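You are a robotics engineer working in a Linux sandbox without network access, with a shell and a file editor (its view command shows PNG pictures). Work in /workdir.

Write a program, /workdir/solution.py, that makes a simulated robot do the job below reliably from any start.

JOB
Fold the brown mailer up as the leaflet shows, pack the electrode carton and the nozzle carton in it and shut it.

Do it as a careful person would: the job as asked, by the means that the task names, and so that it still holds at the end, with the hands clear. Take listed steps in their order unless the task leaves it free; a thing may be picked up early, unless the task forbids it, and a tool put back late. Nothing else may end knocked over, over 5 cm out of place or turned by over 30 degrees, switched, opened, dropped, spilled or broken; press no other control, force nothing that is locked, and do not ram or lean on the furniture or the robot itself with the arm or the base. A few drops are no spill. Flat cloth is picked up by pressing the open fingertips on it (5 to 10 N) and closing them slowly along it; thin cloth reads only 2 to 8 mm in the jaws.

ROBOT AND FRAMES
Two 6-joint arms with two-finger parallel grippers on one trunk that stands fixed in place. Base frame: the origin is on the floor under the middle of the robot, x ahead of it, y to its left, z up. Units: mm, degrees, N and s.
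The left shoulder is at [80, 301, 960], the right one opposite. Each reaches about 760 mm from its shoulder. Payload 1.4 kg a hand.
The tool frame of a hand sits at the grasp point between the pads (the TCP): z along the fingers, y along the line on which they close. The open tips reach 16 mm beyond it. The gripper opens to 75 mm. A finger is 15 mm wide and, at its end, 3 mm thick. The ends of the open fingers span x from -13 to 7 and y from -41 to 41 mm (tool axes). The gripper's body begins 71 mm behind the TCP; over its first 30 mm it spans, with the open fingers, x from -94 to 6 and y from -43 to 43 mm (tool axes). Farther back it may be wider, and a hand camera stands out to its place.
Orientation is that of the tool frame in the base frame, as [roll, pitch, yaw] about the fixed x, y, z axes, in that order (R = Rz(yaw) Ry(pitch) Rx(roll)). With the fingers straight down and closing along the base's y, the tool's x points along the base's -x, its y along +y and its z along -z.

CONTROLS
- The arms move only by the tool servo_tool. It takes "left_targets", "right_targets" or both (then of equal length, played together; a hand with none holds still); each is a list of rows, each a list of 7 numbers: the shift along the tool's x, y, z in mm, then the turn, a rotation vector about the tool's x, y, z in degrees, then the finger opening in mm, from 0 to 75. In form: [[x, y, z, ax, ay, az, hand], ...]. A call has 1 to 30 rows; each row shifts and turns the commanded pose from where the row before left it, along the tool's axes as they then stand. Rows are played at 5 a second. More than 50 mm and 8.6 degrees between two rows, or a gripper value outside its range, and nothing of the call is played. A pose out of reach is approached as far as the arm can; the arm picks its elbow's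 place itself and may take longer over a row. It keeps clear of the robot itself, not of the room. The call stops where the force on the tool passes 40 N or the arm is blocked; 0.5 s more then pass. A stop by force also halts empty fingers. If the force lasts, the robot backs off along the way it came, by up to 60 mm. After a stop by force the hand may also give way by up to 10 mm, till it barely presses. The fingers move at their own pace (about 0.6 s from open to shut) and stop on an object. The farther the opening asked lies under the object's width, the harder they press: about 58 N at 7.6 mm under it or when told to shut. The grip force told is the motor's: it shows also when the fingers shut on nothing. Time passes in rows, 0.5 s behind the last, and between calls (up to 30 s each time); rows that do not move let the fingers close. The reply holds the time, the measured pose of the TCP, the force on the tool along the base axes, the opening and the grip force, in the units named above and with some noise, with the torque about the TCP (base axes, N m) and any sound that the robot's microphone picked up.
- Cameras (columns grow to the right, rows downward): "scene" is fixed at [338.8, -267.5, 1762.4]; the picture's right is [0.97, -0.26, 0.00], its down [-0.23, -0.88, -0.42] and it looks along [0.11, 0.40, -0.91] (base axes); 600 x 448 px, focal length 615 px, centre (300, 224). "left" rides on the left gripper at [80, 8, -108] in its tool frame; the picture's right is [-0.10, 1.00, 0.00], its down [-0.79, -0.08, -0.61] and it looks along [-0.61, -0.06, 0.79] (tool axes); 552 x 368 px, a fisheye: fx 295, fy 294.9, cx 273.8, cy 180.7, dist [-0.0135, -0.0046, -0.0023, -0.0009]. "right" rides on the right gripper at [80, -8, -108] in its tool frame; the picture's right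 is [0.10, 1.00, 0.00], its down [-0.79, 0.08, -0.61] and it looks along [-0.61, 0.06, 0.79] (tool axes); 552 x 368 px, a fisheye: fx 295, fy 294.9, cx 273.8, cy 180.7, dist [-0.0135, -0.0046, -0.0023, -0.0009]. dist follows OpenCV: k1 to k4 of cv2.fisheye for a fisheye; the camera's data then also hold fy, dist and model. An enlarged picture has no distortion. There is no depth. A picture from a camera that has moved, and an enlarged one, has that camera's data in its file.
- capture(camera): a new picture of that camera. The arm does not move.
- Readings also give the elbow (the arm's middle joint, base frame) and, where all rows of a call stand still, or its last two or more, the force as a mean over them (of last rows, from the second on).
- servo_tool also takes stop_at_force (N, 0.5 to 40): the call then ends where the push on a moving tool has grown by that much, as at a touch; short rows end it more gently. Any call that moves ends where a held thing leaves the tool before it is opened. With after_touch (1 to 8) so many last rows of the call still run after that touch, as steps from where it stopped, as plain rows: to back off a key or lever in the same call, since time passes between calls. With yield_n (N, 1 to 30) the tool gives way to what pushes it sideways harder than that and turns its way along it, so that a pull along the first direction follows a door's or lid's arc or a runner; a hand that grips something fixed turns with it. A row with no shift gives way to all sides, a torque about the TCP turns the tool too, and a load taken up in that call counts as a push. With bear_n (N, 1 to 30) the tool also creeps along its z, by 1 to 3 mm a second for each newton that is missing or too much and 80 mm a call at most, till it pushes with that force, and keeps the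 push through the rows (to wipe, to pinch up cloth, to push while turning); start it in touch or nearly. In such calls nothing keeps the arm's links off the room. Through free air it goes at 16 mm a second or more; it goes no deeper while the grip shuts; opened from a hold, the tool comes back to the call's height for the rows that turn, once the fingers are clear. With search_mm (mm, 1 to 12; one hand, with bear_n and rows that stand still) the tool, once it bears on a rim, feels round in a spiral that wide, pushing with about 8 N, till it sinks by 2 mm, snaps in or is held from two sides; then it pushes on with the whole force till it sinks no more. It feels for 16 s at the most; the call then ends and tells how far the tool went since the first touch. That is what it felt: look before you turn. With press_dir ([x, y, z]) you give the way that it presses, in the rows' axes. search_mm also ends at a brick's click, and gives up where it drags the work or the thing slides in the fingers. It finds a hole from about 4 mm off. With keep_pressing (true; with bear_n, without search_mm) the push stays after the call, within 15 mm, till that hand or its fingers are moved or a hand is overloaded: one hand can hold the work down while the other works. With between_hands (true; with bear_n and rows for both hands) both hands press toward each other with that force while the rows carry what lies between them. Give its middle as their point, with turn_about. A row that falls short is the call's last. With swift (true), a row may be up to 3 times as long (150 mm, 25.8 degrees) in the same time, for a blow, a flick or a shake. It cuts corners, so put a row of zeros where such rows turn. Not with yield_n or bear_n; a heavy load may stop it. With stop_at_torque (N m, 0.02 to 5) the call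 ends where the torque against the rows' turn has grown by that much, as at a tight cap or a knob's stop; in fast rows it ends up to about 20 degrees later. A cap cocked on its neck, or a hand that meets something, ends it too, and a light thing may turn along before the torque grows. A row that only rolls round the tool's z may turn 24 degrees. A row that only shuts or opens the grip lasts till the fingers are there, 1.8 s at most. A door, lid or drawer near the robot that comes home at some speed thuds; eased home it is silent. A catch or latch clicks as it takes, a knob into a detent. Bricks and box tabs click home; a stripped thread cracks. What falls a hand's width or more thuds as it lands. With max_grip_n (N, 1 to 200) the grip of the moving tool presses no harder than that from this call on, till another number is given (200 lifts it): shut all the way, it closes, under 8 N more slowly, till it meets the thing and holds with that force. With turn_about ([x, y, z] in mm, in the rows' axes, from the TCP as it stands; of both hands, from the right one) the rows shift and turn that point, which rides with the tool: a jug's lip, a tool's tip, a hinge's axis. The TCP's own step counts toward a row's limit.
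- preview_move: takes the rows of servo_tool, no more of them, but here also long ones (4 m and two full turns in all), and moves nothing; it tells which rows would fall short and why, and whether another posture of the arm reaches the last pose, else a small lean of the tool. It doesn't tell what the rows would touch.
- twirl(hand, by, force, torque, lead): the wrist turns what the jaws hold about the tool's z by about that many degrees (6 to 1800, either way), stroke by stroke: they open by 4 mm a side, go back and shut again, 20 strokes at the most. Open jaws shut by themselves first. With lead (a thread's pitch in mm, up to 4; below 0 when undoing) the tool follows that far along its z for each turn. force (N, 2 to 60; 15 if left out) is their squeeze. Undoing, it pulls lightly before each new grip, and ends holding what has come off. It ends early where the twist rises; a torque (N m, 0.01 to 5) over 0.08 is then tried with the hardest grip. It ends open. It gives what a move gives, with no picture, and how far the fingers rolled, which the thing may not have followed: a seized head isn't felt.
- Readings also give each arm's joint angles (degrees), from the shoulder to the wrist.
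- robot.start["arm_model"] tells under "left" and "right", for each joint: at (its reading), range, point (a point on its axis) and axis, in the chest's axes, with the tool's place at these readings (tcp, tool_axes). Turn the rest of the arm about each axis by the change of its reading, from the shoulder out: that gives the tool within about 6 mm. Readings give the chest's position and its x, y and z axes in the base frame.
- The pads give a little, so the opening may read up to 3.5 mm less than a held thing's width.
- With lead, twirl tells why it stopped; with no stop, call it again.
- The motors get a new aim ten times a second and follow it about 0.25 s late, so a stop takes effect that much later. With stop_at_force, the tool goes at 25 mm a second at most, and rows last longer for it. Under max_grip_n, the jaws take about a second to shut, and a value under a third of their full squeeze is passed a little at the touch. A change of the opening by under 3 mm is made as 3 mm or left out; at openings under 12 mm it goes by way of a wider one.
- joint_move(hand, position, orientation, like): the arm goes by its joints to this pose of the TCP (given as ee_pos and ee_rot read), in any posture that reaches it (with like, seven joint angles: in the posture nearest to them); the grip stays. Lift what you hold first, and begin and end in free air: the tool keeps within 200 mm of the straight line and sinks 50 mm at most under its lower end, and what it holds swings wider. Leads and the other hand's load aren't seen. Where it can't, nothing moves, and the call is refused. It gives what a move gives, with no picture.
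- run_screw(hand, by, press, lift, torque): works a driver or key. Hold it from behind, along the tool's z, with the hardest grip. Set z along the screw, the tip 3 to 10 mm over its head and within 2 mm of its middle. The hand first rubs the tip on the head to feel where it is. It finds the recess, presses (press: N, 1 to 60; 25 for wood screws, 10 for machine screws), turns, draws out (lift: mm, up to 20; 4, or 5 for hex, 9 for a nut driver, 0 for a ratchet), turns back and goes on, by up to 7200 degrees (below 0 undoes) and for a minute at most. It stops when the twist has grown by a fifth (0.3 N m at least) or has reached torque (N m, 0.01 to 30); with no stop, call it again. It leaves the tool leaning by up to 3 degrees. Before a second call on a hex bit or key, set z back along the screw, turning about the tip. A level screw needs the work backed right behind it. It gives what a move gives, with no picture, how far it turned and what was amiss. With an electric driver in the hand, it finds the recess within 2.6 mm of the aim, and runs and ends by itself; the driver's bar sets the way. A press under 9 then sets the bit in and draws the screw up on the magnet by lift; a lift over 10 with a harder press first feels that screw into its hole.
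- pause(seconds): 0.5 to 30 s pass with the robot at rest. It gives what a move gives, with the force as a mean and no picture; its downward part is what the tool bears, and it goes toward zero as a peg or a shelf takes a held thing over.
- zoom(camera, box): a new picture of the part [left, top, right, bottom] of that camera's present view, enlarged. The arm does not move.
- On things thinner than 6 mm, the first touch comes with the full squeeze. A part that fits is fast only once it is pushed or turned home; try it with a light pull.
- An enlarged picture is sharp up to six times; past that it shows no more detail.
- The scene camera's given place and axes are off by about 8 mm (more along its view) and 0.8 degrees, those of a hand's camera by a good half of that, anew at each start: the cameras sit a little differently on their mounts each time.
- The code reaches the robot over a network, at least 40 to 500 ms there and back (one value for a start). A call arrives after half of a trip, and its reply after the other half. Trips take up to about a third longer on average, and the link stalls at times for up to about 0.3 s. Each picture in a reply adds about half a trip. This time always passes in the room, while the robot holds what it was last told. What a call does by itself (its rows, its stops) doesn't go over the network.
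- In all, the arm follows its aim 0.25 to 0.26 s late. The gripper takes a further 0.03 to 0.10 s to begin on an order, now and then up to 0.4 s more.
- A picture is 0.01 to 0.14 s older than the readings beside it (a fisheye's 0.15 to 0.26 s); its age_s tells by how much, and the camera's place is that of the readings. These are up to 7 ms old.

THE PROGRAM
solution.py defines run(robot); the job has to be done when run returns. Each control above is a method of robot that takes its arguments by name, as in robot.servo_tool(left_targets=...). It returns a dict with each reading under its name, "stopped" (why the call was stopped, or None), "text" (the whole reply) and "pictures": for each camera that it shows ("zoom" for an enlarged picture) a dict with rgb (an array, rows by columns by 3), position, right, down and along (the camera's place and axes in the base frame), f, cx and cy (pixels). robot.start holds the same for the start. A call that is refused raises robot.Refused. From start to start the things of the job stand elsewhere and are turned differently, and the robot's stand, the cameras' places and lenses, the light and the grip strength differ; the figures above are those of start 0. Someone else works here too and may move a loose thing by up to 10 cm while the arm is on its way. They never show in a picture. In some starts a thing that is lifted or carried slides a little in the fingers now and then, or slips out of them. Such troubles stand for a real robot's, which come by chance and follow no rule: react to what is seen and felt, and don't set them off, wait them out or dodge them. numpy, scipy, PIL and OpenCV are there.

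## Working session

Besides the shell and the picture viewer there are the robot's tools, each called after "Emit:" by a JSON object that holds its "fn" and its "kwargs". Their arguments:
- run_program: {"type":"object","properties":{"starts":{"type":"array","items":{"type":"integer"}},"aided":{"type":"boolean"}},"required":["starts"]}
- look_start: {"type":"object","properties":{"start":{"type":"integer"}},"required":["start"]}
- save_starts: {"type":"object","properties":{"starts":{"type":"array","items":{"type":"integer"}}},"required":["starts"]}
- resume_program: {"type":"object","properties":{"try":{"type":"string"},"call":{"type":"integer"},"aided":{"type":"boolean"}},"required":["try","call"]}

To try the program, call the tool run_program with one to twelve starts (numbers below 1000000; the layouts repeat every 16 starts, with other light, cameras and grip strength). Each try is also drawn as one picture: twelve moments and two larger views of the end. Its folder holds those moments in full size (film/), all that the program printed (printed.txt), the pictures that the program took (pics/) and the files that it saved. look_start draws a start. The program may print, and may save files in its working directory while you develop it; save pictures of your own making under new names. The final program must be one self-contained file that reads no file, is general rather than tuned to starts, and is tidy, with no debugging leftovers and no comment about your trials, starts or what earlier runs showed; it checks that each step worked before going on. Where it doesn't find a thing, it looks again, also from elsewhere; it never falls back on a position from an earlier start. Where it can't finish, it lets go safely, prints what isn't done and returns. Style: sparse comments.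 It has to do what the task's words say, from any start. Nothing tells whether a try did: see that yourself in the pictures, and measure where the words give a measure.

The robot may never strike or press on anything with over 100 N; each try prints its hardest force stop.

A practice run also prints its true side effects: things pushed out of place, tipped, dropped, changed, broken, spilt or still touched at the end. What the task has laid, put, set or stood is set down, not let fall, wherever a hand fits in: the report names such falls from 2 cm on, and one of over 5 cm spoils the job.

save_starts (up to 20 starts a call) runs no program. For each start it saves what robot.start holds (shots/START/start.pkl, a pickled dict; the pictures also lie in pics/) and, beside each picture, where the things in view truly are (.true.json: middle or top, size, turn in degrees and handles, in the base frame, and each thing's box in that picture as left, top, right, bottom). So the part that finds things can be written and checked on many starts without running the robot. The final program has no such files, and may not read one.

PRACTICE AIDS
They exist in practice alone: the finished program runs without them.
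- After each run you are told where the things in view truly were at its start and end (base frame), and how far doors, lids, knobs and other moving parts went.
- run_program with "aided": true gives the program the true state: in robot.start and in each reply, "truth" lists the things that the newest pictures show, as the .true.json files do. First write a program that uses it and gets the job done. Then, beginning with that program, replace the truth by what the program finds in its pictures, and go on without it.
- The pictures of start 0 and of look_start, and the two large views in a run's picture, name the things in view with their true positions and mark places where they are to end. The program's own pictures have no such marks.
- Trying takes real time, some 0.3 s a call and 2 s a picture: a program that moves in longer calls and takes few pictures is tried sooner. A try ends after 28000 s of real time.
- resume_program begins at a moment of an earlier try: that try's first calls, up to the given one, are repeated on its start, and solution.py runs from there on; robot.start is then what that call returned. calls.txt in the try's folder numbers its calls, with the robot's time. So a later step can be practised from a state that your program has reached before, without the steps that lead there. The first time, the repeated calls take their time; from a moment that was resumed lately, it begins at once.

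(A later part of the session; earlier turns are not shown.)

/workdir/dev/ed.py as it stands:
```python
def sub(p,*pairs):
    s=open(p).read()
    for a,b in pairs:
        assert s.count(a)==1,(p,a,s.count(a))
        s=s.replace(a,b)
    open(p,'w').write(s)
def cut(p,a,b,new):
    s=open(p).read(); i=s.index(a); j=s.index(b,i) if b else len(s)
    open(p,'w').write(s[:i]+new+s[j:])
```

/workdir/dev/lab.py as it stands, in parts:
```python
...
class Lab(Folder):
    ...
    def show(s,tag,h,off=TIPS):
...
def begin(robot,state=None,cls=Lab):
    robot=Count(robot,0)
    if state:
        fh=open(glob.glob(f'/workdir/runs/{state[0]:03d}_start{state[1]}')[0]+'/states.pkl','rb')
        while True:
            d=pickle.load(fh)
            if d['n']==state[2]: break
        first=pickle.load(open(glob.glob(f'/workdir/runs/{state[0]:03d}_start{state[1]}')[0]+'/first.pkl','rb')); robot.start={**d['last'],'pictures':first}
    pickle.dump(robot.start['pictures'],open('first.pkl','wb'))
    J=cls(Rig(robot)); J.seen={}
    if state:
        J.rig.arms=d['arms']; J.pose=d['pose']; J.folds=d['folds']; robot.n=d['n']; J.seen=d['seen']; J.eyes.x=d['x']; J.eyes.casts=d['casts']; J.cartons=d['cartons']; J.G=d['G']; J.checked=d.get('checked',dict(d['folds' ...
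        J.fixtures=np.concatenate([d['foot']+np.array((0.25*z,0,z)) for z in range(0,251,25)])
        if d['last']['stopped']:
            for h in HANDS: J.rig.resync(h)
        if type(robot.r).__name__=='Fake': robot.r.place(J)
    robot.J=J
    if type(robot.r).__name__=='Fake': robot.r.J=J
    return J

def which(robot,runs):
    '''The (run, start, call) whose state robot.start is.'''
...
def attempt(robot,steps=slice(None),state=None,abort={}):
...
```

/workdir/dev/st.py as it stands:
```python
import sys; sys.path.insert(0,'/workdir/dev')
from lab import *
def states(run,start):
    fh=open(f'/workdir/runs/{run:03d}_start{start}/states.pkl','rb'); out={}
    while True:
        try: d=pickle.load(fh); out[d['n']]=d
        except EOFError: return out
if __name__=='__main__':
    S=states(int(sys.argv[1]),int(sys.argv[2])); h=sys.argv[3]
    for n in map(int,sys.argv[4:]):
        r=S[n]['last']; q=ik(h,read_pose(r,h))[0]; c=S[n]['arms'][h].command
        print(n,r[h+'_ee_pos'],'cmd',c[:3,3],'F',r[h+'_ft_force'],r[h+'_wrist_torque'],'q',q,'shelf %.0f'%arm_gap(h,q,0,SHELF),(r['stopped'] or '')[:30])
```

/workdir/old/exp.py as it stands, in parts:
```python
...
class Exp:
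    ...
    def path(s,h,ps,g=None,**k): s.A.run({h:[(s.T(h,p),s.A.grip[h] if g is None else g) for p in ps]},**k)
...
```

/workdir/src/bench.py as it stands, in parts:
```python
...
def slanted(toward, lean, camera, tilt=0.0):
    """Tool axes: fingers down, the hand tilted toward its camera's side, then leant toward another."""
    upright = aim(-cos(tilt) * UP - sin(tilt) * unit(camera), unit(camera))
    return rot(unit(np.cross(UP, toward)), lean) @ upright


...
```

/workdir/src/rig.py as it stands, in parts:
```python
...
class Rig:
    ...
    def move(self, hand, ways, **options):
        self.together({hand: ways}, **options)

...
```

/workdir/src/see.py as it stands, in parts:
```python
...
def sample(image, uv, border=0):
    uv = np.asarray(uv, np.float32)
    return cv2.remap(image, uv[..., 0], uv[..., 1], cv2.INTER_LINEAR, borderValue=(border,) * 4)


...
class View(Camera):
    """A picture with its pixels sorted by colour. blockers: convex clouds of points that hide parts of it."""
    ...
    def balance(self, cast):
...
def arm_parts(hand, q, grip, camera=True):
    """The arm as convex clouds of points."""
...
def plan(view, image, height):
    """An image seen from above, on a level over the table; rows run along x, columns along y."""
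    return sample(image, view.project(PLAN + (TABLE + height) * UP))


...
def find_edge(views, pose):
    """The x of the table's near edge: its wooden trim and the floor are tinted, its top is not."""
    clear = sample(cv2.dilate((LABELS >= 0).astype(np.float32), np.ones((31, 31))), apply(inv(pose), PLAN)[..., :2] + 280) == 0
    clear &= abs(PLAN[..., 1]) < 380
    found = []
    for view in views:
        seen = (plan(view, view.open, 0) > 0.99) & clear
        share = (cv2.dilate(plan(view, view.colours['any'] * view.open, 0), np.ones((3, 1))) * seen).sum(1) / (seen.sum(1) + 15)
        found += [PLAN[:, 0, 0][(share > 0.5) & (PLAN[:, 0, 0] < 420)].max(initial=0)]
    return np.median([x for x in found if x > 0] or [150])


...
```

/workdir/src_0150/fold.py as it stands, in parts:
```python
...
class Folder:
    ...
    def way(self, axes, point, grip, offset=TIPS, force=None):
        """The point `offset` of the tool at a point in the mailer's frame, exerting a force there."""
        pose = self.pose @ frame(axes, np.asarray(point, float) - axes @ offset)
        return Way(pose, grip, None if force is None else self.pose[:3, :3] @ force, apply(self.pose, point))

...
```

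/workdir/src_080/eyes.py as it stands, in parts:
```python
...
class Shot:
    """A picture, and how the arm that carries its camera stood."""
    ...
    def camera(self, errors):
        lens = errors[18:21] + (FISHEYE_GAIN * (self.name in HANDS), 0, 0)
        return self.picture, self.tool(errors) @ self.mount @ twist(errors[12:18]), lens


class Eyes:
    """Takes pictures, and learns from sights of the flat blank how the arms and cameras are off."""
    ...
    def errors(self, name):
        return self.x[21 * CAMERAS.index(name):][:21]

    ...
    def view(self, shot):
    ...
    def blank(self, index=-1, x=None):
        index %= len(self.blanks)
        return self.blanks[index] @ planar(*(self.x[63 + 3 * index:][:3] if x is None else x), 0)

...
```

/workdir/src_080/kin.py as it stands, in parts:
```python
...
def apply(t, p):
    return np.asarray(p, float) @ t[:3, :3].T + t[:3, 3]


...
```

View /workdir/v/m.png

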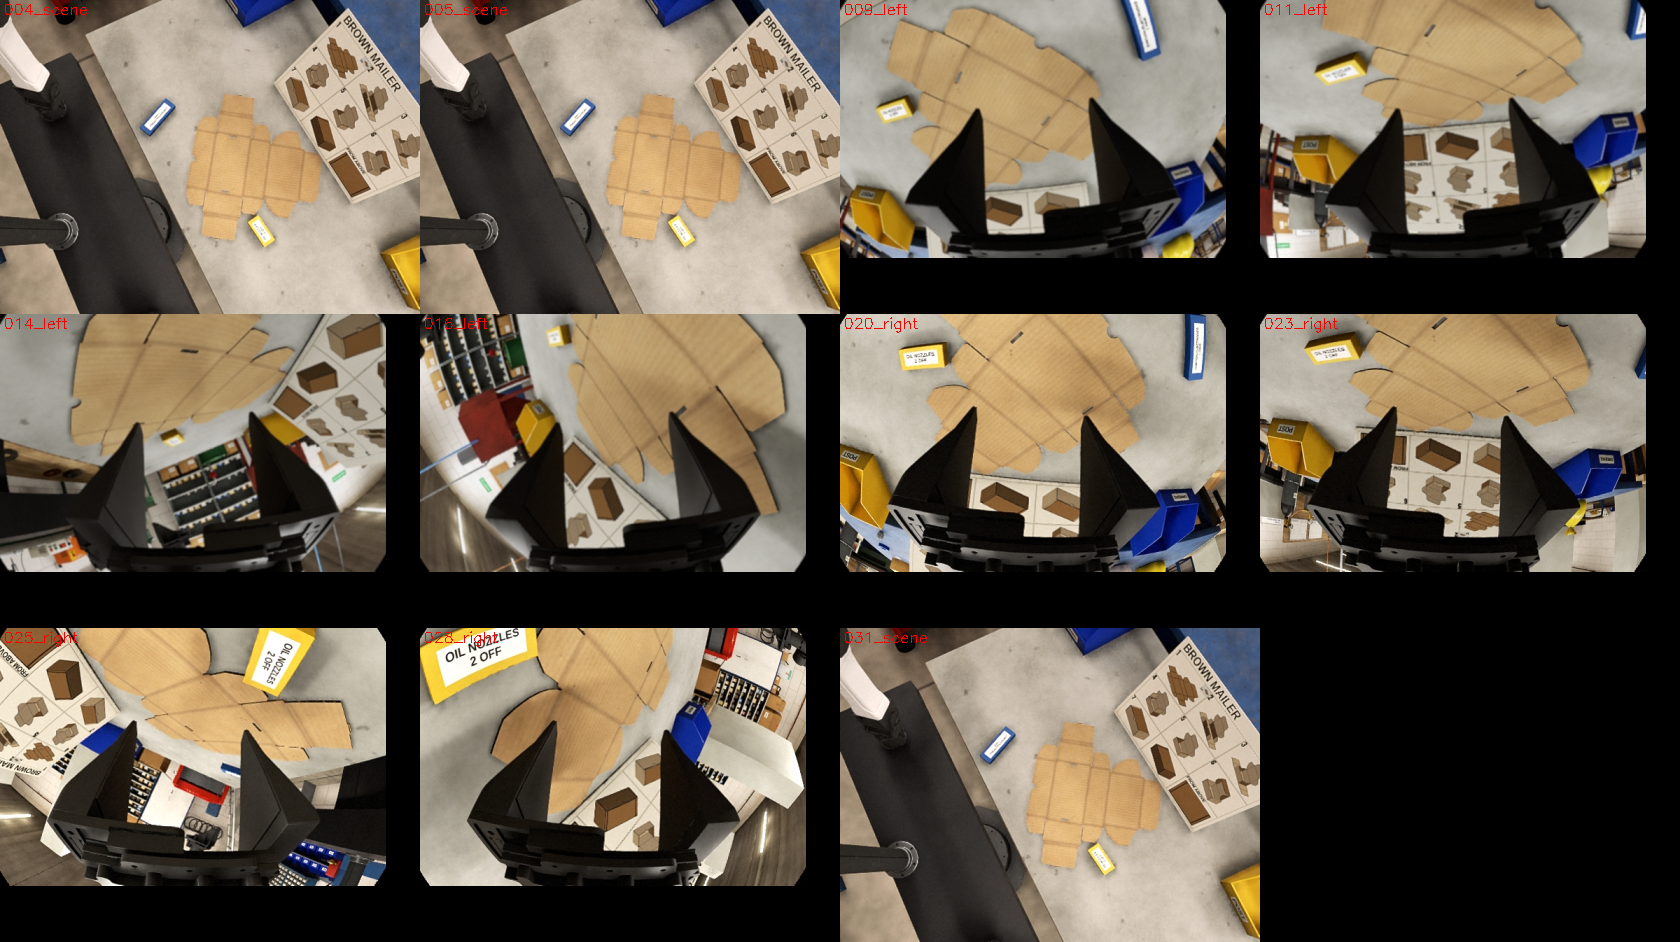

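```bash
cd /workdir; cat > dev/t_edge.py <<'E'
import sys; sys.path.insert(0,'/workdir/dev')
from st import *
import glob
class R: pass
def load(run):
    E=pickle.load(open(run+'/eyes.pkl','rb')); fh=open(run+'/states.pkl','rb'); S=[]
    while len(S)<40:
        try: S.append(pickle.load(fh))
        except EOFError: break
    d=next(s for s in S if s['edge'] is not None)
    rig=R(); eyes=Eyes(rig); eyes.x=E['x']; eyes.casts=d['casts']; eyes.blanks=E['blanks']
    V=[]
    for shot,idx,*_ in E['sights']:
        if idx: continue
        bl=SHELF_PARTS[:]
        for h in HANDS:
            q=shot.q if h==shot.name else ik(h,PARK[h])[0]
            bl+=arm_parts(h,q,75,h!=shot.name)
        v=View(*shot.camera(eyes.errors(shot.name)),bl); v.shot=shot; v.balance(eyes.casts[shot.name]); V.append(v)
    first=pickle.load(open(run+'/first.pkl','rb'))['scene']
    sh=Shot(None,'scene',first); f=sorted(glob.glob(run+'/pics/*_scene.png'))[2]; sh.picture=dict(first,rgb=cv2.imread(f)[...,::-1])
    v=View(*sh.camera(eyes.errors('scene')),SHELF_PARTS+[p for h in HANDS for p in arm_parts(h,ik(h,PARK[h])[0],75,True)]); v.shot=sh; v.balance(eyes.casts['scene']); V.append(v)
    return V,eyes.blank(0),d
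def per(view,pose,plus):
    clear = sample(cv2.dilate((LABELS >= 0).astype(np.float32), np.ones((31, 31))), apply(inv(pose), PLAN)[..., :2] + 280) == 0
    clear &= abs(PLAN[..., 1]) < 380
    seen = (plan(view, view.open, 0) > 0.99) & clear
    share = (cv2.dilate(plan(view, view.colours['any'] * view.open, 0), np.ones((3, 1))) * seen).sum(1) / (seen.sum(1) + plus)
    return int(PLAN[:, 0, 0][(share > 0.5) & (PLAN[:, 0, 0] < 420)].max(initial=0))
if __name__=='__main__':
  for run in sorted(sum((glob.glob(f'/workdir/runs/{r}_start*') for r in sys.argv[1:]),[])):
    try: V,pose,d=load(run)
    except Exception as e: print(run,repr(e)[:60]); continue
    print(run[-11:],'foot-418',d['foot'][:,0].min()-418,'was',d['edge'],[per(v,pose,15) for v in V],[per(v,pose,60) for v in V],'new',find_edge(V,pose))
E
python3 dev/t_edge.py 083 080 076
```

```text
076_start28 foot-418 323 was 291.0 [291, 291, 294, 291, 0, 291, 216, 0, 291] [282, 291, 0, 270, 0, 291, 189, 0, 291] new 291.0
076_start32 foot-418 320 was 318.0 [318, 321, 324, 303, 0, 321, 315, 0, 0, 318] [318, 0, 0, 0, 0, 318, 0, 0, 0, 318] new 318.0
076_start33 foot-418 218 was 267.0 [267, 270, 0, 249, 0, 267, 0, 0, 0, 267] [0, 267, 0, 249, 0, 0, 0, 0, 0, 267] new 267.0
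076_start37 foot-418 122 was 123.0 [0, 0, 297, 156, 0, 0, 51, 0, 0] [0, 0, 0, 42, 0, 0, 45, 0, 0] new 156.0
076_start40 foot-418 167 was 103.5 [0, 0, 135, 0, 0, 105, 0, 0] [0, 0, 72, 0, 0, 72, 0, 0] new 120.0
076_start41 foot-418 221 was 213.0 [213, 0, 0, 210, 276, 0, 0, 417, 0, 213] [213, 0, 0, 165, 0, 0, 0, 0, 0, 213] new 213.0
080_start49 foot-418 293 was 265.5 [273, 0, 0, 255, 0, 267, 0, 0, 0, 270] [270, 0, 0, 252, 0, 0, 0, 0, 0, 267] new 268.5
080_start51 foot-418 317 was 309.0 [312, 312, 0, 312, 0, 312, 0, 252, 0, 312] [309, 312, 0, 309, 0, 312, 0, 0, 0, 309] new 312.0
080_start52 foot-418 323 was 312.0 [315, 312, 0, 312, 0, 315, 0, 309, 0, 312] [315, 312, 0, 303, 0, 315, 0, 279, 0, 312] new 312.0
080_start53 foot-418 140 was 120.0 [0, 0, 0, 147, 0, 0, 0, 0, 0, 0] [0, 0, 0, 39, 0, 0, 0, 0, 0, 0] new 147.0
080_start54 foot-418 182 was 312.0 [207, 0, 0, 417, 396, 0, 0, 0, 0, 207] [207, 0, 0, 210, 0, 0, 0, 0, 0, 207] new 301.5
080_start55 foot-418 317 was 310.5 [312, 312, 0, 297, 0, 315, 0, 303, 0, 312] [312, 312, 0, 297, 0, 312, 0, 117, 0, 312] new 312.0
080_start56 foot-418 161 was 73.5 [0, 0, 84, 0, 0, 66, 0, 0] [0, 0, 54, 0, 0, 63, 0, 0] new 75.0
080_start57 foot-418 224 was 213.0 [213, 0, 0, 213, 294, 210, 0, 417, 0, 213] [0, 0, 0, 165, 0, 0, 0, 0, 0, 213] new 213.0
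080_start58 foot-418 311 was 309.0 [309, 309, 312, 303, 0, 309, 309, 0, 0, 309] [309, 309, 0, 261, 0, 309, 0, 0, 0, 309] new 309.0
080_start59 foot-418 206 was 258.0 [255, 255, 225, 0, 258, 0, 0, 255] [252, 0, 222, 0, 0, 0, 0, 255] new 255.0
080_start60 foot-418 314 was 291.0 [294, 291, 294, 276, 0, 294, 294, 234, 0, 291] [291, 291, 0, 237, 0, 294, 291, 0, 0, 291] new 292.5
080_start63 foot-418 266 was 252.0 [252, 252, 0, 228, 0, 249, 0, 0, 252] [252, 252, 0, 210, 0, 0, 0, 0, 249] new 252.0
083_start64 foot-418 317 was 318.0 [318, 324, 324, 315, 0, 324, 318, 288, 0, 318] [318, 0, 0, 276, 0, 321, 0, 0, 0, 318] new 318.0
083_start65 foot-418 254 was 264.0 [270, 0, 0, 246, 0, 264, 0, 0, 0, 267] [270, 0, 0, 246, 0, 0, 0, 0, 0, 264] new 265.5
083_start66 foot-418 290 was 318.0 [318, 315, 0, 303, 0, 321, 0, 411, 0, 318] [315, 0, 0, 0, 0, 318, 0, 0, 0, 315] new 318.0
083_start67 foot-418 299 was 309.0 [312, 312, 312, 309, 390, 309, 0, 261, 0, 309] [309, 312, 0, 309, 0, 309, 0, 0, 0, 309] new 310.5
083_start68 foot-418 281 was 312.0 [315, 312, 0, 291, 0, 315, 0, 0, 0, 312] [0, 0, 0, 0, 0, 315, 0, 0, 0, 312] new 312.0
083_start69 foot-418 89 was 111.0 [0, 0, 0, 114, 0, 0, 0, 0, 0, 0] [0, 0, 0, 0, 0, 0, 0, 0, 0, 0] new 114.0
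083_start70 foot-418 197 was 396.0 [207, 0, 0, 417, 396, 0, 0, 315, 0, 0] [207, 0, 0, 207, 0, 0, 0, 0, 0, 0] new 355.5
083_start71 foot-418 299 was 310.5 [312, 312, 0, 300, 0, 312, 0, 147, 0, 312] [312, 312, 0, 78, 0, 312, 0, 129, 0, 309] new 312.0
083_start72 foot-418 155 was 129.0 [0, 0, 408, 0, 0, 105, 0, 0] [0, 0, 72, 0, 0, 63, 0, 0] new 256.5
083_start73 foot-418 191 was 210.0 [210, 210, 0, 210, 0, 210, 0, 414, 0, 210] [210, 210, 0, 165, 0, 0, 0, 0, 0, 210] new 210.0
083_start76 foot-418 299 was 291.0 [291, 291, 294, 267, 0, 291, 291, 0, 0, 291] [291, 291, 0, 246, 0, 291, 291, 0, 0, 291] new 291.0
083_start79 foot-418 224 was 252.0 [252, 252, 0, 234, 0, 0, 0, 0, 0, 252] [252, 252, 0, 216, 0, 0, 0, 0, 0, 252] new 252.0
```

```bash
cd /workdir; python3 - <<'E'
import sys; sys.path.insert(0,'dev')
from ed import *
sub('src/see.py',("(seen.sum(1) + 15)","(seen.sum(1) + (60 if view.dist else 15))"),
 ("    return np.median([x for x in found if x > 0] or [150])","    return np.percentile([x for x in found if x > 150] or [150], 70)"))
E
python3 dev/t_edge.py 083 080 076 | awk '{print $1,$3,$NF}' | tr '\n' ';'; echo; for s in 64 65 67 68 69 71 73 76 79; do echo "-- $s"; sed -n '/== 18/,$p' runs/083_start$s/log.txt | grep -E "curl|LOOK|enter|free|Looking" | sed -E 's/\[[^]]*\]//g; s/  +/ /g; s/err [^ ]+//; s/sup [^ ]+//' | cut -d' ' -f2- | tail -n +4 | tr '\n' '|' | cut -c1-900; echo; done
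```

```text
-- 64
curl r g39.2/2 -1,1/0/0 tuck=116.1|LOOK close 3   tuck=116 lid=52 front=90(-6) t 1045|enter r g36.4/1 tuck=129.7 lid=47.8|enter r g36.4/1 tuck=131.1 lid=52.1|enter r g36.7/2 -1,-1/0/0 tuck=129.5 lid=56.4|enter r g37.4/3 0,-1/0/0 tuck=128.2 lid=58.9|free r g74.9/0 1,-9/-1/0 tuck=98.8 lid=79.3|LOOK close 2   lid=93(-5) tuck=86 front=89 t 1078|

-- 65
curl r g38.9/1 -1,3/0/0 tuck=106.2 lid=54.5|LOOK close 3   tuck=106 lid=54 t 1011|curl r g38.9/2 tuck=119.1|LOOK close 3   tuck=119(-4) lid=54 t 1014|enter r g36.3/0 -2,3/0/0 tuck=131.6 lid=50.0|enter r g36.3/1 tuck=133.7 lid=51.8|enter r g36.6/1 -1,0/0/0 lid=55.1|enter r g37.0/2 lid=58.0|free r g74.7/1 0,-12/-1/0 tuck=102.3 lid=73.2|LOOK close 2   lid=91(-4) tuck=88 t 1046|

-- 67
curl r g55.7/0 tuck=64.6 lid=48.9|curl r g49.1/1 tuck=80.3 lid=50.7|curl r g43.7/2 -1,1/-1/0 tuck=96.4|curl r g40.1/1 tuck=111.1 lid=52.4|LOOK close 3   tuck=111 lid=52 Rtop=92(-10) Rinner=87(+11) t 1253|enter r g37.3/0 tuck=121.8|enter r g37.2/1 tuck=123.6 lid=54.7|enter r g37.3/1 -1,2/-1/0 lid=59.4|enter r g37.5/2 -2,1/-1/0 tuck=122.0 lid=60.9|free r g74.8/1 0,-5/0/0 tuck=99.2 lid=78.6|LOOK close 2   Rtop=92(-10) Rinner=87(+11) lid=85 tuck=94(-7) t 1286|

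-- 68
curl r g40.2/2 0,2/0/0 tuck=105.7 lid=55.4|LOOK close 3   tuck=106 lid=55(-5) front=90 t 884|curl r g40.2/2 back=90.3 tuck=122.3|LOOK close 3   tuck=122(-11) lid=55 front=90 t 886|enter r g37.3/0 -1,3/0/0 tuck=133.1 lid=45.4|again: ABORT close:enter.|LOOK regain 3   front=90 lid=27 t 913|curl r g51.3/0 tuck=90.0 lid=41.2|curl r g49.4/0 tuck=100.8 lid=42.4|curl r g43.5/0 tuck=112.3|curl r g39.7/1 tuck=118.0 lid=44.5|LOOK close 3   tuck=118 lid=44 front=90 t 940|enter r g37.0/1 tuck=120.8 lid=51.4|enter r g36.7/1 lid=58.9|enter r g37.0/1 lid=63.1|enter r g37.0/2 tuck=119.8 lid=64.7|free r g74.8/0 1,-8/-1/0 tuck=99.1 back=91.3 lid=78.8|LOOK close 2   tuck=90 lid=90 front=89 t 969|

-- 69
curl r g39.4/2 tuck=114.2|LOOK close 3   tuck=114 lid=53 t 989|enter r g36.5/1 -1,1/0/0 tuck=122.8 lid=53.9|enter r g36.5/1 tuck=126.0 lid=56.1|enter r g36.7/0 lid=59.7|enter r g37.4/2 -1,0/1/0 |free r g74.9/0 -1,-10/0/0 tuck=101.5 lid=74.8|LOOK close 2   lid=92(-3) tuck=88 t 1020|

-- 71
curl r g39.4/1 -1,4/0/0 tuck=108.5 lid=54.0|LOOK close 3   tuck=108(+4) lid=54 t 1006|enter r g36.5/2 tuck=113.6 lid=59.6|enter r g36.5/1 lid=67.4|enter r g36.5/1 lid=71.6|enter r g39.7/1 tuck=110.6 lid=70.1|free r g74.9/0 -1,3/0/0 tuck=103.6|LOOK close 2   lid=92(-3) t 1037|

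-- 73
curl r g39.3/2 0,4/1/0 tuck=108.9|LOOK close 3   tuck=109(+4) lid=52 t 1033|enter r g36.6/1 tuck=114.7 lid=59.6|enter r g36.6/1 tuck=113.8 lid=65.1|enter r g36.4/0 lid=67.9|enter r g39.4/0 tuck=110.5|free r g75.0/0 0,1/0/0 tuck=103.6 lid=69.6|LOOK close 2   Rtop=80(+8) lid=92(-4) tuck=88 t 1068|

-- 76
curl r g39.4/1 tuck=117.3|LOOK close 3   tuck=118 lid=46 Linner=106(-8) Ltop=74(+8) front=90 t 960|enter r g36.4/1 -1,-1/1/0 tuck=126.3 lid=47.9|enter r g36.4/1 lid=53.1|enter r g36.7/2 lid=57.9|enter r g37.4/2 lid=60.5|free r g74.8/1 0,-8/0/0 tuck=102.6 lid=71.2 front=88.7|LOOK close 2   lid=94(-5) tuck=86 Ltop=74(+7) t 990|

-- 79
curl r g39.3/2 tuck=108.0 lid=52.2|LOOK close 3   tuck=108(+4) lid=52 t 904|enter r g36.6/1 0,2/1/0 tuck=114.6 lid=60.1|enter r g36.4/2 lid=67.7|enter r g36.4/1 -1,2/0/0 tuck=112.7 lid=72.0|enter r g39.8/0 -1,2/1/0 tuck=110.3 lid=70.5|free r g75.0/0 0,1/1/0 tuck=103.4|LOOK close 2   lid=91(-4) t 935|
Traceback (most recent call last):
  File "/workdir/dev/t_edge.py", line 34, in <module>
    print(run[-11:],'foot-418',d['foot'][:,0].min()-418,'was',d['edge'],[per(v,pose,15) for v in V],[per(v,pose,60) for v in V],'new',find_edge(V,pose))
                                                                                                                                      ~~~~~~~~~^^^^^^^^
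  File "/workdir/src/see.py", line 304, in find_edge
    share = (cv2.dilate(plan(view, view.colours['any'] * view.open, 0), np.ones((3, 1))) * seen).sum(1) / (seen.sum(1) + (60 if view.dist else 15))
                                                                                                                                ^^^^^^^^^
ValueError: The truth value of an array with more than one element is ambiguous. Use a.any() or a.all()
```

```bash
cd /workdir; python3 - <<'E'
import sys; sys.path.insert(0,'dev')
from ed import *
sub('src/see.py',("(60 if view.dist else 15)","(15 if view.dist is None else 60)"))
E
python3 dev/t_edge.py 083 080 076 | awk '{print $1,$3,$NF}' | tr '\n' ';'; echo; for s in 65 69 73 76 79; do echo "-- $s"; sed -n '/== 12/,/== 14/p' runs/083_start$s/log.txt | grep -E "rolled|deep|pinch|press|again|open|ridge|Looking" | sed -E 's/  +/ /g; s/ -?[0-9]+,-?[0-9]+\/-?[0-9]+\/[0-9]+//; s/[LR](inner|outer|fe|be)=[0-9.]+ ?//g' | cut -d' ' -f2- | tr '\n' '|' | cut -c1-1500; echo; done
```

```text
076_start28 323 291.0;076_start32 320 318.0;076_start33 218 267.0;076_start37 122 150.0;076_start40 167 150.0;076_start41 221 213.0;080_start49 293 271.2;080_start51 317 312.0;080_start52 323 313.5;080_start53 140 150.0;080_start54 182 208.2;080_start55 317 312.0;080_start56 161 150.0;080_start57 224 213.0;080_start58 311 309.0;080_start59 206 255.0;080_start60 314 292.5;080_start63 266 252.0;083_start64 317 318.3;083_start65 254 268.2;083_start66 290 318.0;083_start67 299 311.4;083_start68 281 315.0;083_start69 89 150.0;083_start70 197 207.0;083_start71 299 312.0;083_start72 155 150.0;083_start73 191 210.0;083_start76 299 291.0;083_start79 224 252.0;
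-- 65
rolled l [-69 -7 32] [-2 -1 4] g38.9/0 Ltop=90.9 front=83.6|again: ABORT roll:rolled.|rolled l [-70 -8 31] [-2 -2 4] g37.7/1 Ltop=93.1|deep l [-76 -5 12] [-1 -2 3] g27.8/0 Ltop=95.0 front=84.8 back=89.8|pinch l [-85 -3 15] [-1 0 -3] g8.5/31 Ltop=69.1|press l [-87 -7 8] [-2 -4 27] g8.5/32 Ltop=70.1|press l [-89 -8 5] [-2 -4 28] g8.9/32 |press l [-90 -9 3] [-5 -6 37] g8.9/32 Ltop=72.6|again l [-84 -4 32] [ 0 0 -3] g11.8/0 Ltop=77.2|pinch l [-85 -3 33] [1 2 0] g8.9/32 |press l [-88 -8 26] [-2 -3 27] g8.9/31 Ltop=78.2|press l [-89 -10 23] [-2 -2 28] g8.9/32 |press l [-89 -10 21] [-4 -6 36] g8.9/32 Ltop=80.8 front=87.1 heard=click|open l [-83 -2 32] [ 0 0 -2] g25.9/0 front=88.3|rolled r [69 -7 34] [ 1 -1 3] g40.7/0 Rtop=99.1 |deep r [76 -4 15] [ 1 -1 3] g28.1/0 |pinch r [85 -4 16] [ 3 -2 0] g8.9/25 Rtop=71.0 back=88.8|press r [89 -8 9] [ 1 -3 28] g8.9/25 Rtop=76.1|press r [90 -9 6] [ 3 -6 32] g8.9/26 Rtop=81.0 heard=click|open r [84 -2 15] [ 0 0 -1] g25.9/0 Rtop=81.9|

-- 69
rolled l [-70 -5 31] [-3 -1 4] g39.6/1 Ltop=93.0 front=84.3|deep l [-76 -2 12] [-2 -1 2] g27.7/0 Ltop=95.4 back=88.7|pinch l [-85 -3 15] [ 1 3 -4] g8.6/31 Ltop=68.6|press l [-87 -7 8] [-1 -4 26] g8.6/31 Ltop=70.0|press l [-89 -8 4] [-3 -5 29] g8.6/31 Ltop=71.1|again l [-86 -6 31] [ 0 0 -2] g11.7/0 Ltop=75.6|pinch l [-85 -6 33] [0 1 0] g8.8/30 |press l [-88 -9 26] [-2 -2 26] g8.8/31 Ltop=76.6|press l [-89 -10 22] [-2 -5 28] g8.8/30 |press l [-90 -12 20] [-3 -6 35] g8.8/31 Ltop=80.6 front=86.8 heard=click|open l [-83 -4 29] [ 0 0 -1] g25.9/0 front=88.2|rolled r [70 -6 35] [1 1 1] g38.7/2 Rtop=99.4 |deep r [76 -2 16] [ 2 -2 4] g26.8/3 |pinch r [86 -3 17] [ 2 -2 0] g8.6/34 Rtop=69.3|press r [90 -9 8] [ 2 -3 29] g8.6/34 Rtop=71.4|press r [91 -9 6] [ 2 -5 37] g8.6/34 Rtop=76.2|again r [86 -6 30] [ 0 0 -2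] g11.7/0 Rtop=80.8 heard=click|pinch r [86 -6 31] [0 1 0] g8.8/31 |open r [87 -7 32] [0 1 0] g25.9/0 front=89.2|

-- 73
rolled l [-70 -13 32] [-3 -2 4] g38.4/1 Ltop=83.4 front=82.5 back=88.5|deep l [-76 -10 12] [-3 -2 1] g28.1/0 Ltop=88.0|pinch l [-85 -10 15] [-2 0 -3] g8.7/32 Ltop=68.1|press l [-88 -16 8] [-2 -2 27] g8.7/33 |press l [-89 -17 5] [-2 -2 31] g8.7/32 Ltop=69.6|again l [-85 -14 29] [-3 -2 -3] g11.9/1 |pinch l [-85 -13 31] [ 0 1 -3] g8.7/31 Ltop=68.1|press l [-88 -16 25] [-2 -2 24] g8.7/31 |press l [-89 -18 22] [-2 -2 27] g8.7/31 |press l [-90 -19 20] [-2 -4 33] g8.7/31 Ltop=69.4|again: a hand has met something in its way.|rolled r [70 -4 32] [2 0 0] g38.6/2 Rtop=99.3 |deep r [76 -2 15] [1 1 3] g26.4/8 |pinch r [84 -2 17] [ 3 -1 0] g8.7/32 Rtop=70.5|press r [89 -7 8] [ 1 -2 27] g8.7/32 Rtop=72.2|press r [89 -7 6] [ 3 -5 34] g8.7/33 Rtop=74.1|again r [84 -5 32] [ 2 -1 -2] g11.7/0 Rtop=78.8|pinch r [84 -4 34] [0 0 0] g8.8/32 |press r [88 -9 26] [ 2 -2 27] g8.8/32 Rtop=79.9 heard=click|open r [83 -4 33] [-1 2 -1] g25.8/0 |

-- 76
again: ABORT side:in.|rolled l [-70 -6 33] [-3 -4 5] g38.8/1 Ltop=88.1 front=82.9 back=86.3|deep l [-76 -3 15] [-2 -1 2] g27.9/0 Ltop=90.0|pinch l [-84 -1 17] [-3 -2 -2] g8.5/34 Ltop=69.1|press l [-87 -6 9] [-2 -4 28] g8.5/35 |press l [-87 -8 6] [-2 -5 30] g8.5/34 Ltop=70.1|again: a hand has met something in its way.|rolled r [70 -6 34] [ 2 -1 4] g38.1/1 Rtop=91.9 front=83.9|deep r [76 -3 15] [ 1 -2 2] g28.2/0 Rtop=93.1|pinch r [85 -3 16] [0 1 2] g8.5/37 Rtop=69.4|press r [89 -8 8] [ 0 -1 28] g8.5/37 Rtop=70.6|press r [90 -9 6] [ 0 -4 33] g8.5/37 |again r [85 -8 29] [-1 0 0] g11.6/0 Rtop=75.0|pinch r [86 -7 31] [ 1 -1 0] g8.8/37 |press r [ 89 -12 24] [ 0 -4 25] g8.8/36 Rtop=76.1|press r [ 90 -14 20] [ 1 -2 28] g8.8/36 |press r [ 90 -14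 19] [ 0 -4 34] g8.8/36 |again: a hand has met something in its way.|

-- 79
rolled l [-69 -7 33] [-3 -1 4] g40.0/0 Ltop=89.2 front=83.4|deep l [-76 -4 13] [-2 -1 0] g28.2/0 Ltop=91.4 back=89.7|pinch l [-84 -4 16] [-2 0 -3] g8.5/32 Ltop=69.0|press l [-88 -9 8] [-1 -2 28] g8.5/32 |press l [-88 -10 5] [-3 -5 32] g8.5/32 Ltop=70.2|again l [-84 -6 32] [ 0 0 -1] g11.7/0 Ltop=69.3|pinch l [-85 -5 33] [-1 0 0] g8.5/32 Ltop=68.1|press l [-87 -9 26] [-2 -4 26] g8.5/33 |press l [-89 -11 22] [-1 -5 29] g8.5/33 |press l [-90 -11 21] [-4 -7 36] g8.7/32 Ltop=69.8|again: a hand has met something in its way.|rolled r [69 -7 33] [ 3 -1 3] g39.4/0 Rtop=93.3 |deep r [76 -4 13] [ 2 -2 4] g26.2/3 Rtop=94.6 front=84.8|pinch r [84 -4 16] [ 0 0 -3] g8.8/21 Rtop=70.1|press r [89 -8 7] [ 1 -3 27] g8.8/22 Rtop=80.9 front=86.8 heard=click|open r [86 -6 13] [-1 1 -1] g25.9/0 front=88.0|
```

```bash
cd /workdir; grep -n "def lock" -A26 src_080/fold.py; cat dev/locks.py; python3 dev/locks.py 080 | cut -c1-210; cat runs/081*/printed.txt | tail -n 32 | cut -c1-150
```

```text
210:    def lock(self, s):
211-        """Pinches the double wall shut and slides down it, which drags the inner wall along till its tab clicks."""
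212-        rig, hand = self.rig, END[s]
213-
214-        def at(x, z, grip, press=0.0):
215-            return self.way(slanted(s * X, np.interp(x, (72, 82), (5, 0)), -Y, 24), (x * s, -5, z), grip, force=-press * UP)
216-
217-        def slide(top):
218-            for z in range(top, 4, -4):
219-                if not rig.clicks and self.where(hand)[2] > 4.6 and rig.force(hand)[2] < 32:
220-                    rig.move(hand, [at(85, z, 6, 24)], step=2.5, hold=1); self.show('press', hand)
221-
222-        rig.move(hand, [at(72, 12, 40), at(77, 12, 28)], step=6, hold=1); self.show('deep', hand)
223-        rig.move(hand, [at(80, 13, 24), at(82, 13, 20), at(83, 14, 16), at(84, 14, 12.5), at(84, 14, 6, -3)], step=4, hold=2); self.show('pinch', hand)
224-        slide(13)
225-        for _ in range(3):
226-            if not rig.clicks:
227-                rig.move(hand, [at(85, 6, 6)] + [at(85, 6, 12)] * 2 + [at(84, 36, 12)] * 2 + [at(84, 36, 6)], step=8, hold=2); self.show('again', hand)
228-                slide(33)
229-        self.folds.update({f'{hand} {name}': angle for name, angle in LOCKED.items()}, front=89, back=89)
230-        rig.move(hand, [at(85, self.where(hand)[2] + 3, rig.arms[hand].grip, 2)], step=5, hold=1)
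231-        rig.move(hand, [at(85, self.where(hand)[2] + 1, 26)], hold=2); self.show('open', hand)
232-        self.let_go(hand, (0, -28, 66)); self.show('away', hand)
233-
234-    def press_ridge(self, s):
235-        """The fingertips, set across the double wall's top, press its tab home."""
236-        hand, axes = END[s], slanted(-Y, 12, s * X)
import sys; sys.path.insert(0,'/workdir/dev')
from st import *
import re
for d in sorted(glob.glob('/workdir/runs/*_start*')):
    run,st=map(int,re.findall(r'(\d+)_start(\d+)',d)[0])
    if run<int(sys.argv[1]) or not os.path.exists(d+'/states.pkl') or not os.path.exists(d+'/log.txt'): continue
    L=[l.split() for l in open(d+'/log.txt') if re.match(r'\d+ (rolled|deep|pinch|press|again|open) ',l)]
    if not L: continue
    S=states(run,st); out=None
    for l in L:
        s=S.get(int(l[0]))
        if not s: continue
        A=angles(s['last']['truth']); h='left' if l[2]=='l' else 'right'; g=lambda k:A.get(k,-1)
        if l[1]=='rolled': out=['%d %d %s f%.0f b%.0f %.0f/%.0f'%(run,st,l[2],g('front'),g('back'),g(h+' top'),g(h+' inner'))]
        elif out is None: continue
        elif l[1]=='deep': out.append('d%.0f/%.0f'%(g(h+' top'),g(h+' inner')))
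        elif l[1]=='open': print(*out); out=None
        else: out.append({'pinch':'P%d:'%s['last'][h+'_grasp_force'],'press':'','again':'A'}[l[1]]+'%.0f'%g(h+' top')+'!'*('click' in str(s['last'].get('heard'))))
80 49 l f85 b87 130/30 d146/32 P0:138 135 A120 79 79 79 79 A79 79 79 79 79 A79 79 79 79 79
80 49 l f80 b86 78/24 d78/24 P0:78 78 A78 78 78 78 78 A78 78 78 78 78 A78 78 78 78 78
80 49 l f92 b86 77/24 d77/24 P0:77 77 A77 77 77 77 77 A77 77 77 77 77 77 A77 77 77 77 77 77
80 51 l f85 b83 89/46 d91/68 P35:69 71 72 A76 83!
80 51 r f89 b89 99/32 d99/59 P37:69 72 74 A79 94!
80 52 l f85 b84 91/43 d93/67 P29:69 71 77 A80 80!
80 52 r f89 b89 99/33 d99/59 P38:68 70 71 A78 78 80
80 54 r f88 b89 99/34 d99/59 P35:69 70 72 A80!
80 55 l f84 b88 72/91 d82/101 P0:80 91 91 A85 83 79 79 79 78 A52 52 52 52 52 52 A52 52 52 52 52 52
80 55 l f82 b74 51/58 d51/58 P0:51 51 A51 51 51 51 51 51 51 A51 51 51 51 51 51 A51 51 51 51 51 51 51
80 55 l f85 b75 51/58 d51/58 P0:51 51 A51 51 51 51 51 51 A51 51 51 51 51 51 A51 51 51 51 51 51
80 56 l f85 b84 92/45 d82/79 P29:69 71 74 A77 78 80!
80 56 r f89 b89 99/35 d99/60 P40:69 70 71 A76 76 78
80 57 l f85 b83 88/47 d90/69 P25:68 72 83!
80 57 r f88 b89 100/37 d99/60 P31:70 73 A80!
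80 58 l f84 b84 91/44 d92/69 P29:71 74 80!
80 58 r f89 b89 100/32 d99/60 P30:70 74 81!
80 59 l f86 b84 91/46 d92/68 P25:68 79 A80!
80 59 r f89 b89 99/33 d99/59 P39:69 71 73 A78 86!
80 60 r f89 b89 98/32 d99/59 P30:69 73 81!
80 63 l f85 b87 82/78 d86/91 P0:86 99 99 99 A54 54 54 54 54 54 54 A54 54 54 54 54 54 A54 54 54 54 54 54
80 63 l f84 b74 46/41 d46/41 P0:46 46 A46 46 46 46 46 46 A46 46 46 46 46 46 A46 46 46 46 46 46
83 64 r f84 b85 92/40 d84/78 P37:69 70 71 A76 P39:76 77 77
83 65 l f84 b91 93/44 d95/65 P31:69 70 71 73 A77 P32:78 78 78 81!
83 65 r f89 b89 99/31 d99/59 P25:71 76 81!
83 67 l f82 b87 84/50 d88/72 P38:69 71 71 73 A74 P35:74 75 75 81!
83 67 r f89 b89 100/30 d99/57 P17:69 82!
83 68 r f85 b88 97/36 d98/61 P34:70 72 72 A75 P35:76 76 76 78
83 69 l f84 b91 93/41 d95/65 P31:69 70 71 A76 P30:76 77 77 81!
83 69 r f89 b89 99/32 d99/59 P34:69 71 76 A81! P31:81
83 71 r f89 b89 99/32 d99/59 P35:70 71 72 A77 P35:77 78 78 80!
83 72 r f84 b87 91/41 d92/66 P26:71 74 80!
83 73 r f89 b89 99/34 d99/60 P32:70 72 74 A79 P32:79 80!
83 76 r f84 b86 92/41 d93/65 P37:69 71 71 A75 P37:75 76 76 77
83 79 r f84 b89 93/39 d95/66 P21:70 81!
done 258 553
ABORTS []
241 start l [-76  -2  13] [0 1 1] g27.6/0  Linner=93.1 Louter=88.6 Ltop=67.7
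INTERRUPTED None [('left hand out of reach, approached as far as the arm can', 'row 5 (row 5: the arm would meet the other arm; short by 4.0 mm and 1.
242 pinch l [-81  -1   5] [-1 -2  6] g24.8/0  Linner=96.1 Ltop=71.3
243 g12 l [-86  -2  14] [0 0 0] g9.1/13  Louter=90.3 Linner=111.0 Ltop=69.1 back=81.5
244 g6 l [-85  -2  14] [-1 -1  0] g9.1/8  
245 g3 l [-85  -2  14] [1 1 0] g9.1/5  
246 up l [-85  -3  26] [ 1  0 -8] g9.8/7 -1,-1/1/4 Linner=113.1 Ltop=66.8 Router=4.2
247 g5 l [-86  -4  25] [ 2  3 -7] g9.8/6 -1,-1/1/3 
248 slid l [-88  -6  10] [-1  0  8] g9.4/4 -2,-1/1/0 Router=0.9
249 eased l [-87  -6  11] [-2 -3  2] g9.4/4  
250 up l [-86  -4  25] [  2   2 -10] g9.8/6 -2,-1/1/4 Linner=114.3 Ltop=65.6 Router=4.3
251 g10 l [-86  -5  25] [ 2  2 -8] g9.8/6  
252 slid l [-89  -8   8] [ 0 -2 14] g9.4/9 -3,-2/2/0 Router=0.9
253 eased l [-88  -6   9] [-2 -2  0] g9.4/6  
254 up l [-87  -5  25] [  2   1 -11] g10.1/6 -3,-1/2/4 Linner=115.8 Ltop=64.0 Router=4.7
255 g16 l [-87  -7  24] [ 3  3 -9] g9.4/14 -4,-2/2/4 
256 slid l [-91 -10   5] [-1 -3 22] g9.1/15 -5,-2/3/0 Linner=110.5 Ltop=69.6 Router=0.9
257 eased l [-89  -8   7] [ 0 -1 -2] g9.8/5 -5,-2/2/0 Linner=107.2 Ltop=72.9
258 up l [-88  -6  24] [ 3  3 -8] g10.1/4 -4,-2/2/4 Linner=113.6 Ltop=66.3 Router=4.7
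```

```bash
cd /workdir; grep -n -E " (deep|pinch) " runs/083_start73/log.txt | head -4;  grep -n -E " (deep) " runs/083_start66/log.txt runs/083_start79/log.txt runs/083_start76/log.txt | cut -c1-120; cat > solution.py <<'E'
import sys; sys.path.insert(0,'/workdir/dev')
from lab import *
def job(J):
    rig,hand,s=J.rig,'left',-1
    def at(x, z, grip, press=0.0):
        return J.way(slanted(s * X, np.interp(x, (72, 82), (5, 0)), -Y, 24), (x * s, -5, z), grip, force=-press * UP)
    rig.move(hand, [at(80, 13, 24), at(82, 13, 20), at(83, 14, 16), at(84, 14, 12.5)], step=4)
    for seq in ((21,20,17,14,20),(18,20,22),(15,19,24),(18,),(12,21),(30,21)):
        rig.move(hand, [at(84, 14, 12.5)], hold=3)
        for n in seq:
            rig.move(hand, [at(84, 14, 0, -3)], hold=5, max_grip_n=n); J.show('g%d'%n,hand)
        print()
def run(robot): attempt(robot,job,which(robot,[(83,73,int(open('/workdir/dev/n.txt').read()))]))
E
grep -E " deep l" runs/083_start73/log.txt | head -1 | cut -d' ' -f1 | tee dev/n.txt
```

```text
68:153 deep l [ 11 100  22] [-2  0  3] g0.0/40 0,1/0/0 back=29.6 lid=25.6
83:180 pinch l [-30 -50  41] [-1  1  0] g2.7/31 0,-4/0/1 front=98.4
120:244 deep l [-76 -10  12] [-3 -2  1] g28.1/0  Linner=71.7 Ltop=88.0
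121:246 pinch l [-85 -10  15] [-2  0 -3] g8.7/32  Linner=111.9 Ltop=68.1
runs/083_start66/log.txt:77:165 deep l [ 16 100  22] [-3  0  2] g0.0/45  back=28.5 lid=25.8
runs/083_start66/log.txt:135:262 deep l [-76  -6  14] [0 1 2] g25.9/1  Linner=73.1 Ltop=88.5
runs/083_start66/log.txt:161:302 deep r [75 -4 14] [ 1 -2  1] g27.4/0  Rinner=66.5 Rtop=92.8
runs/083_start79/log.txt:73:157 deep l [ 19 101  21] [-1  1  1] g0.0/40  back=28.6 lid=25.2
runs/083_start79/log.txt:126:248 deep l [-76  -4  13] [-2 -1  0] g28.2/0  Linner=68.1 Louter=89.2 Lfe=89.3 Ltop=91.4 bac
runs/083_start79/log.txt:153:289 deep r [76 -4 13] [ 2 -2  4] g26.2/3  Rinner=65.5 Rtop=94.6 front=84.8
runs/083_start76/log.txt:71:153 deep l [ 19 103  21] [-2  0  3] g0.0/43  back=35.5 lid=11.4
runs/083_start76/log.txt:131:277 deep l [-76  -3  15] [-2 -1  2] g27.9/0  Linner=69.2 Lfe=89.5 Ltop=90.0
runs/083_start76/log.txt:152:312 deep r [76 -3 15] [ 1 -2  2] g28.2/0  Rinner=64.9 Rtop=93.1
153
```

```bash
cd /workdir; echo 244 > dev/n.txt
```

```text
(no output)
```

Emit:
{"fn": "resume_program", "kwargs": {"try": "runs/083_start73", "call": 244, "aided": true}}

```text
start 73: the program ran to its end; ended at 652 s after 23 calls; force stops 1, the hardest at 40 N; side effects: sp box is still touched; sp box left side is still touched; sp box left inner is still touched; picture: runs/084_start73/film.png
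truly, at the start (base frame, mm): brown mailer middle [399.0, -125.0, 741.0], turned -9.0 degrees; electrode carton middle [424.0, 269.0, 748.0], turned 83.0 degrees; brown mailer inside top [400.0, -121.0, 743.0], turned -9.0 degrees; nozzle carton middle [288.0, -336.0, 748.0], turned -141.0 degrees; brown mailer left front ear middle [281.0, -187.0, 741.0], turned to -0.0 degrees (shut 90.0, open 0.0); brown mailer front wall middle [386.0, -204.0, 741.0], turned to 0.0 degrees (shut 90.0, open 0.0); brown mailer left outer wall middle [282.0, -106.0, 741.0], turned to -0.0 degrees (shut 90.0, open 0.0); brown mailer left wall top middle [250.0, -101.0, 741.0], turned to -0.0 degrees (shut 90.0, open 0.0); brown mailer left inner wall middle [218.0, -96.0, 741.0], turned to -0.0 degrees (shut 90.0, open 0.0); brown mailer right front ear middle [493.0, -220.0, 741.0], turned to -0.0 degrees (shut 90.0, open 0.0); brown mailer left back ear middle [305.0, -29.0, 741.0], turned to 0.0 degrees (shut 90.0, open 0.0); brown mailer back wall middle [412.0, -45.0, 741.0], turned to -0.0 degrees (shut 90.0, open 0.0); brown mailer right outer wall middle [516.0, -143.0, 741.0], turned to -0.0 degrees (shut 90.0, open 0.0); brown mailer right wall top middle [548.0, -148.0, 741.0], turned to -0.0 degrees (shut 90.0, open 0.0); brown mailer right back ear middle [518.0, -63.0, 741.0], turned to 0.0 degrees (shut 90.0, open 0.0); brown mailer right inner wall middle [580.0, -153.0, 741.0], turned to -0.0 degrees (shut 90.0, open 0.0)
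truly, at the end (base frame, mm): brown mailer middle [397.0, 1.0, 742.0], turned -89.0 degrees; electrode carton middle [406.0, 386.0, 748.0], turned -1.0 degrees; brown mailer inside top [401.0, 1.0, 743.0], turned -89.0 degrees; nozzle carton middle [410.0, -391.0, 748.0], turned 180.0 degrees; brown mailer left outer wall middle [396.0, 89.0, 771.0], turned to 90.3 degrees (shut 90.0, open 0.0); brown mailer left inner wall middle [396.0, 83.0, 774.0], turned to 111.6 degrees (shut 90.0, open 0.0); brown mailer left front ear middle [363.0, 86.0, 772.0], turned to 89.8 degrees (shut 90.0, open 0.0); brown mailer left wall top middle [396.0, 86.0, 802.0], turned to 68.4 degrees (shut 90.0, open 0.0); brown mailer left back ear middle [426.0, 87.0, 771.0], turned to 89.8 degrees (shut 90.0, open 0.0); brown mailer right front ear middle [365.0, -85.0, 772.0], turned to 88.0 degrees (shut 90.0, open 0.0); brown mailer right back ear middle [428.0, -86.0, 771.0], turned to 82.4 degrees (shut 90.0, open 0.0); brown mailer front wall middle [342.0, 1.0, 770.0], turned to 83.2 degrees (shut 90.0, open 0.0); brown mailer right outer wall middle [398.0, -117.0, 742.0], turned to 0.6 degrees (shut 90.0, open 0.0); brown mailer back wall middle [449.0, 2.0, 771.0], turned to 87.7 degrees (shut 90.0, open 0.0); brown mailer right wall top middle [398.0, -150.0, 742.0], turned to -0.1 degrees (shut 90.0, open 0.0); brown mailer left lid wing middle [454.0, 100.0, 851.0], turned to 0.5 degrees (shut 90.0, open 0.0)
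truly, parts that move: brown mailer left front ear turns from 90 (shut) to 0 (open) degrees: -0 at the start, -56.1 to 155.7 on the way, 89.8 at the end; brown mailer front wall turns from 90 (shut) to 0 (open) degrees: 0 at the start, 0 to 154.3 on the way, 83.2 at the end; brown mailer left outer wall turns from 90 (shut) to 0 (open) degrees: -0 at the start, -0 to 90.4 on the way, 90.3 at the end; brown mailer left wall top turns from 90 (shut) to 0 (open) degrees: -0 at the start, -0.1 to 88 on the way, 68.4 at the end; brown mailer left inner wall turns from 90 (shut) to 0 (open) degrees: -0 at the start, -0.1 to 113 on the way, 111.6 at the end; brown mailer right front ear turns from 90 (shut) to 0 (open) degrees: -0 at the start, -56.1 to 152.8 on the way, 88 at the end; brown mailer left back ear turns from 90 (shut) to 0 (open) degrees: 0 at the start, -63.1 to 145.3 on the way, 89.8 at the end; brown mailer back wall turns from 90 (shut) to 0 (open) degrees: -0 at the start, -0.2 to 156.4 on the way, 87.7 at the end
done 267 652
ABORTS []
INTERRUPTED None [('left hand out of reach, approached as far as the arm can', 'row 5 (row 5: the arm would meet the other arm; short by 4.0 mm and 1.0 degrees)')]
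INTERRUPTED stopped in row 3 (left hand): the held thing left the tool; the commanded pose is now the measured one []
INTERRUPTED stopped in row 3 (left hand): the held thing left the tool; the commanded pose is now the measured one []
247 g21 l [-87  -7  13] [ 0  0 -5] g8.7/32 -1,0/0/2 Linner=112.9 Ltop=67.1 Router=2.0
248 g20 l [-87  -7  13] [ 0  0 -5] g8.7/32  
249 g17 l [-87  -7  13] [ 0  0 -4] g8.7/32  
250 g14 l [-87  -7  13] [ 0  0 -5] g8.7/32  
251 g20 l [-87  -7  13] [ 0  0 -4] g8.7/32  

253 g18 l [-88  -6  14] [ 0  0 -2] g8.8/23 -1,0/-1/1 Linner=110.3 Ltop=69.7
254 g20 l [-88  -6  14] [ 0  0 -2] g8.8/23  
255 g22 l [-88  -6  14] [ 0  0 -2] g8.8/23  

257 g15 l [-87  -6  14] [0 1 0] g8.7/26 -1,1/-1/0 Router=0.7
258 g19 l [-87  -6  14] [0 1 0] g8.7/26  
259 g24 l [-87  -6  14] [1 1 0] g8.7/26  

261 g18 l [-87  -6  15] [1 1 0] g8.8/22  

263 g12 l [-87  -5  14] [0 1 0] g9.2/7  
264 g21 l [-87  -6  14] [0 1 0] g8.8/19  

266 g30 l [-87  -5  15] [ 0  1 -1] g8.7/36  Linner=111.6 Ltop=68.4
267 g21 l [-87  -5  15] [ 0  1 -1] g8.7/35
```

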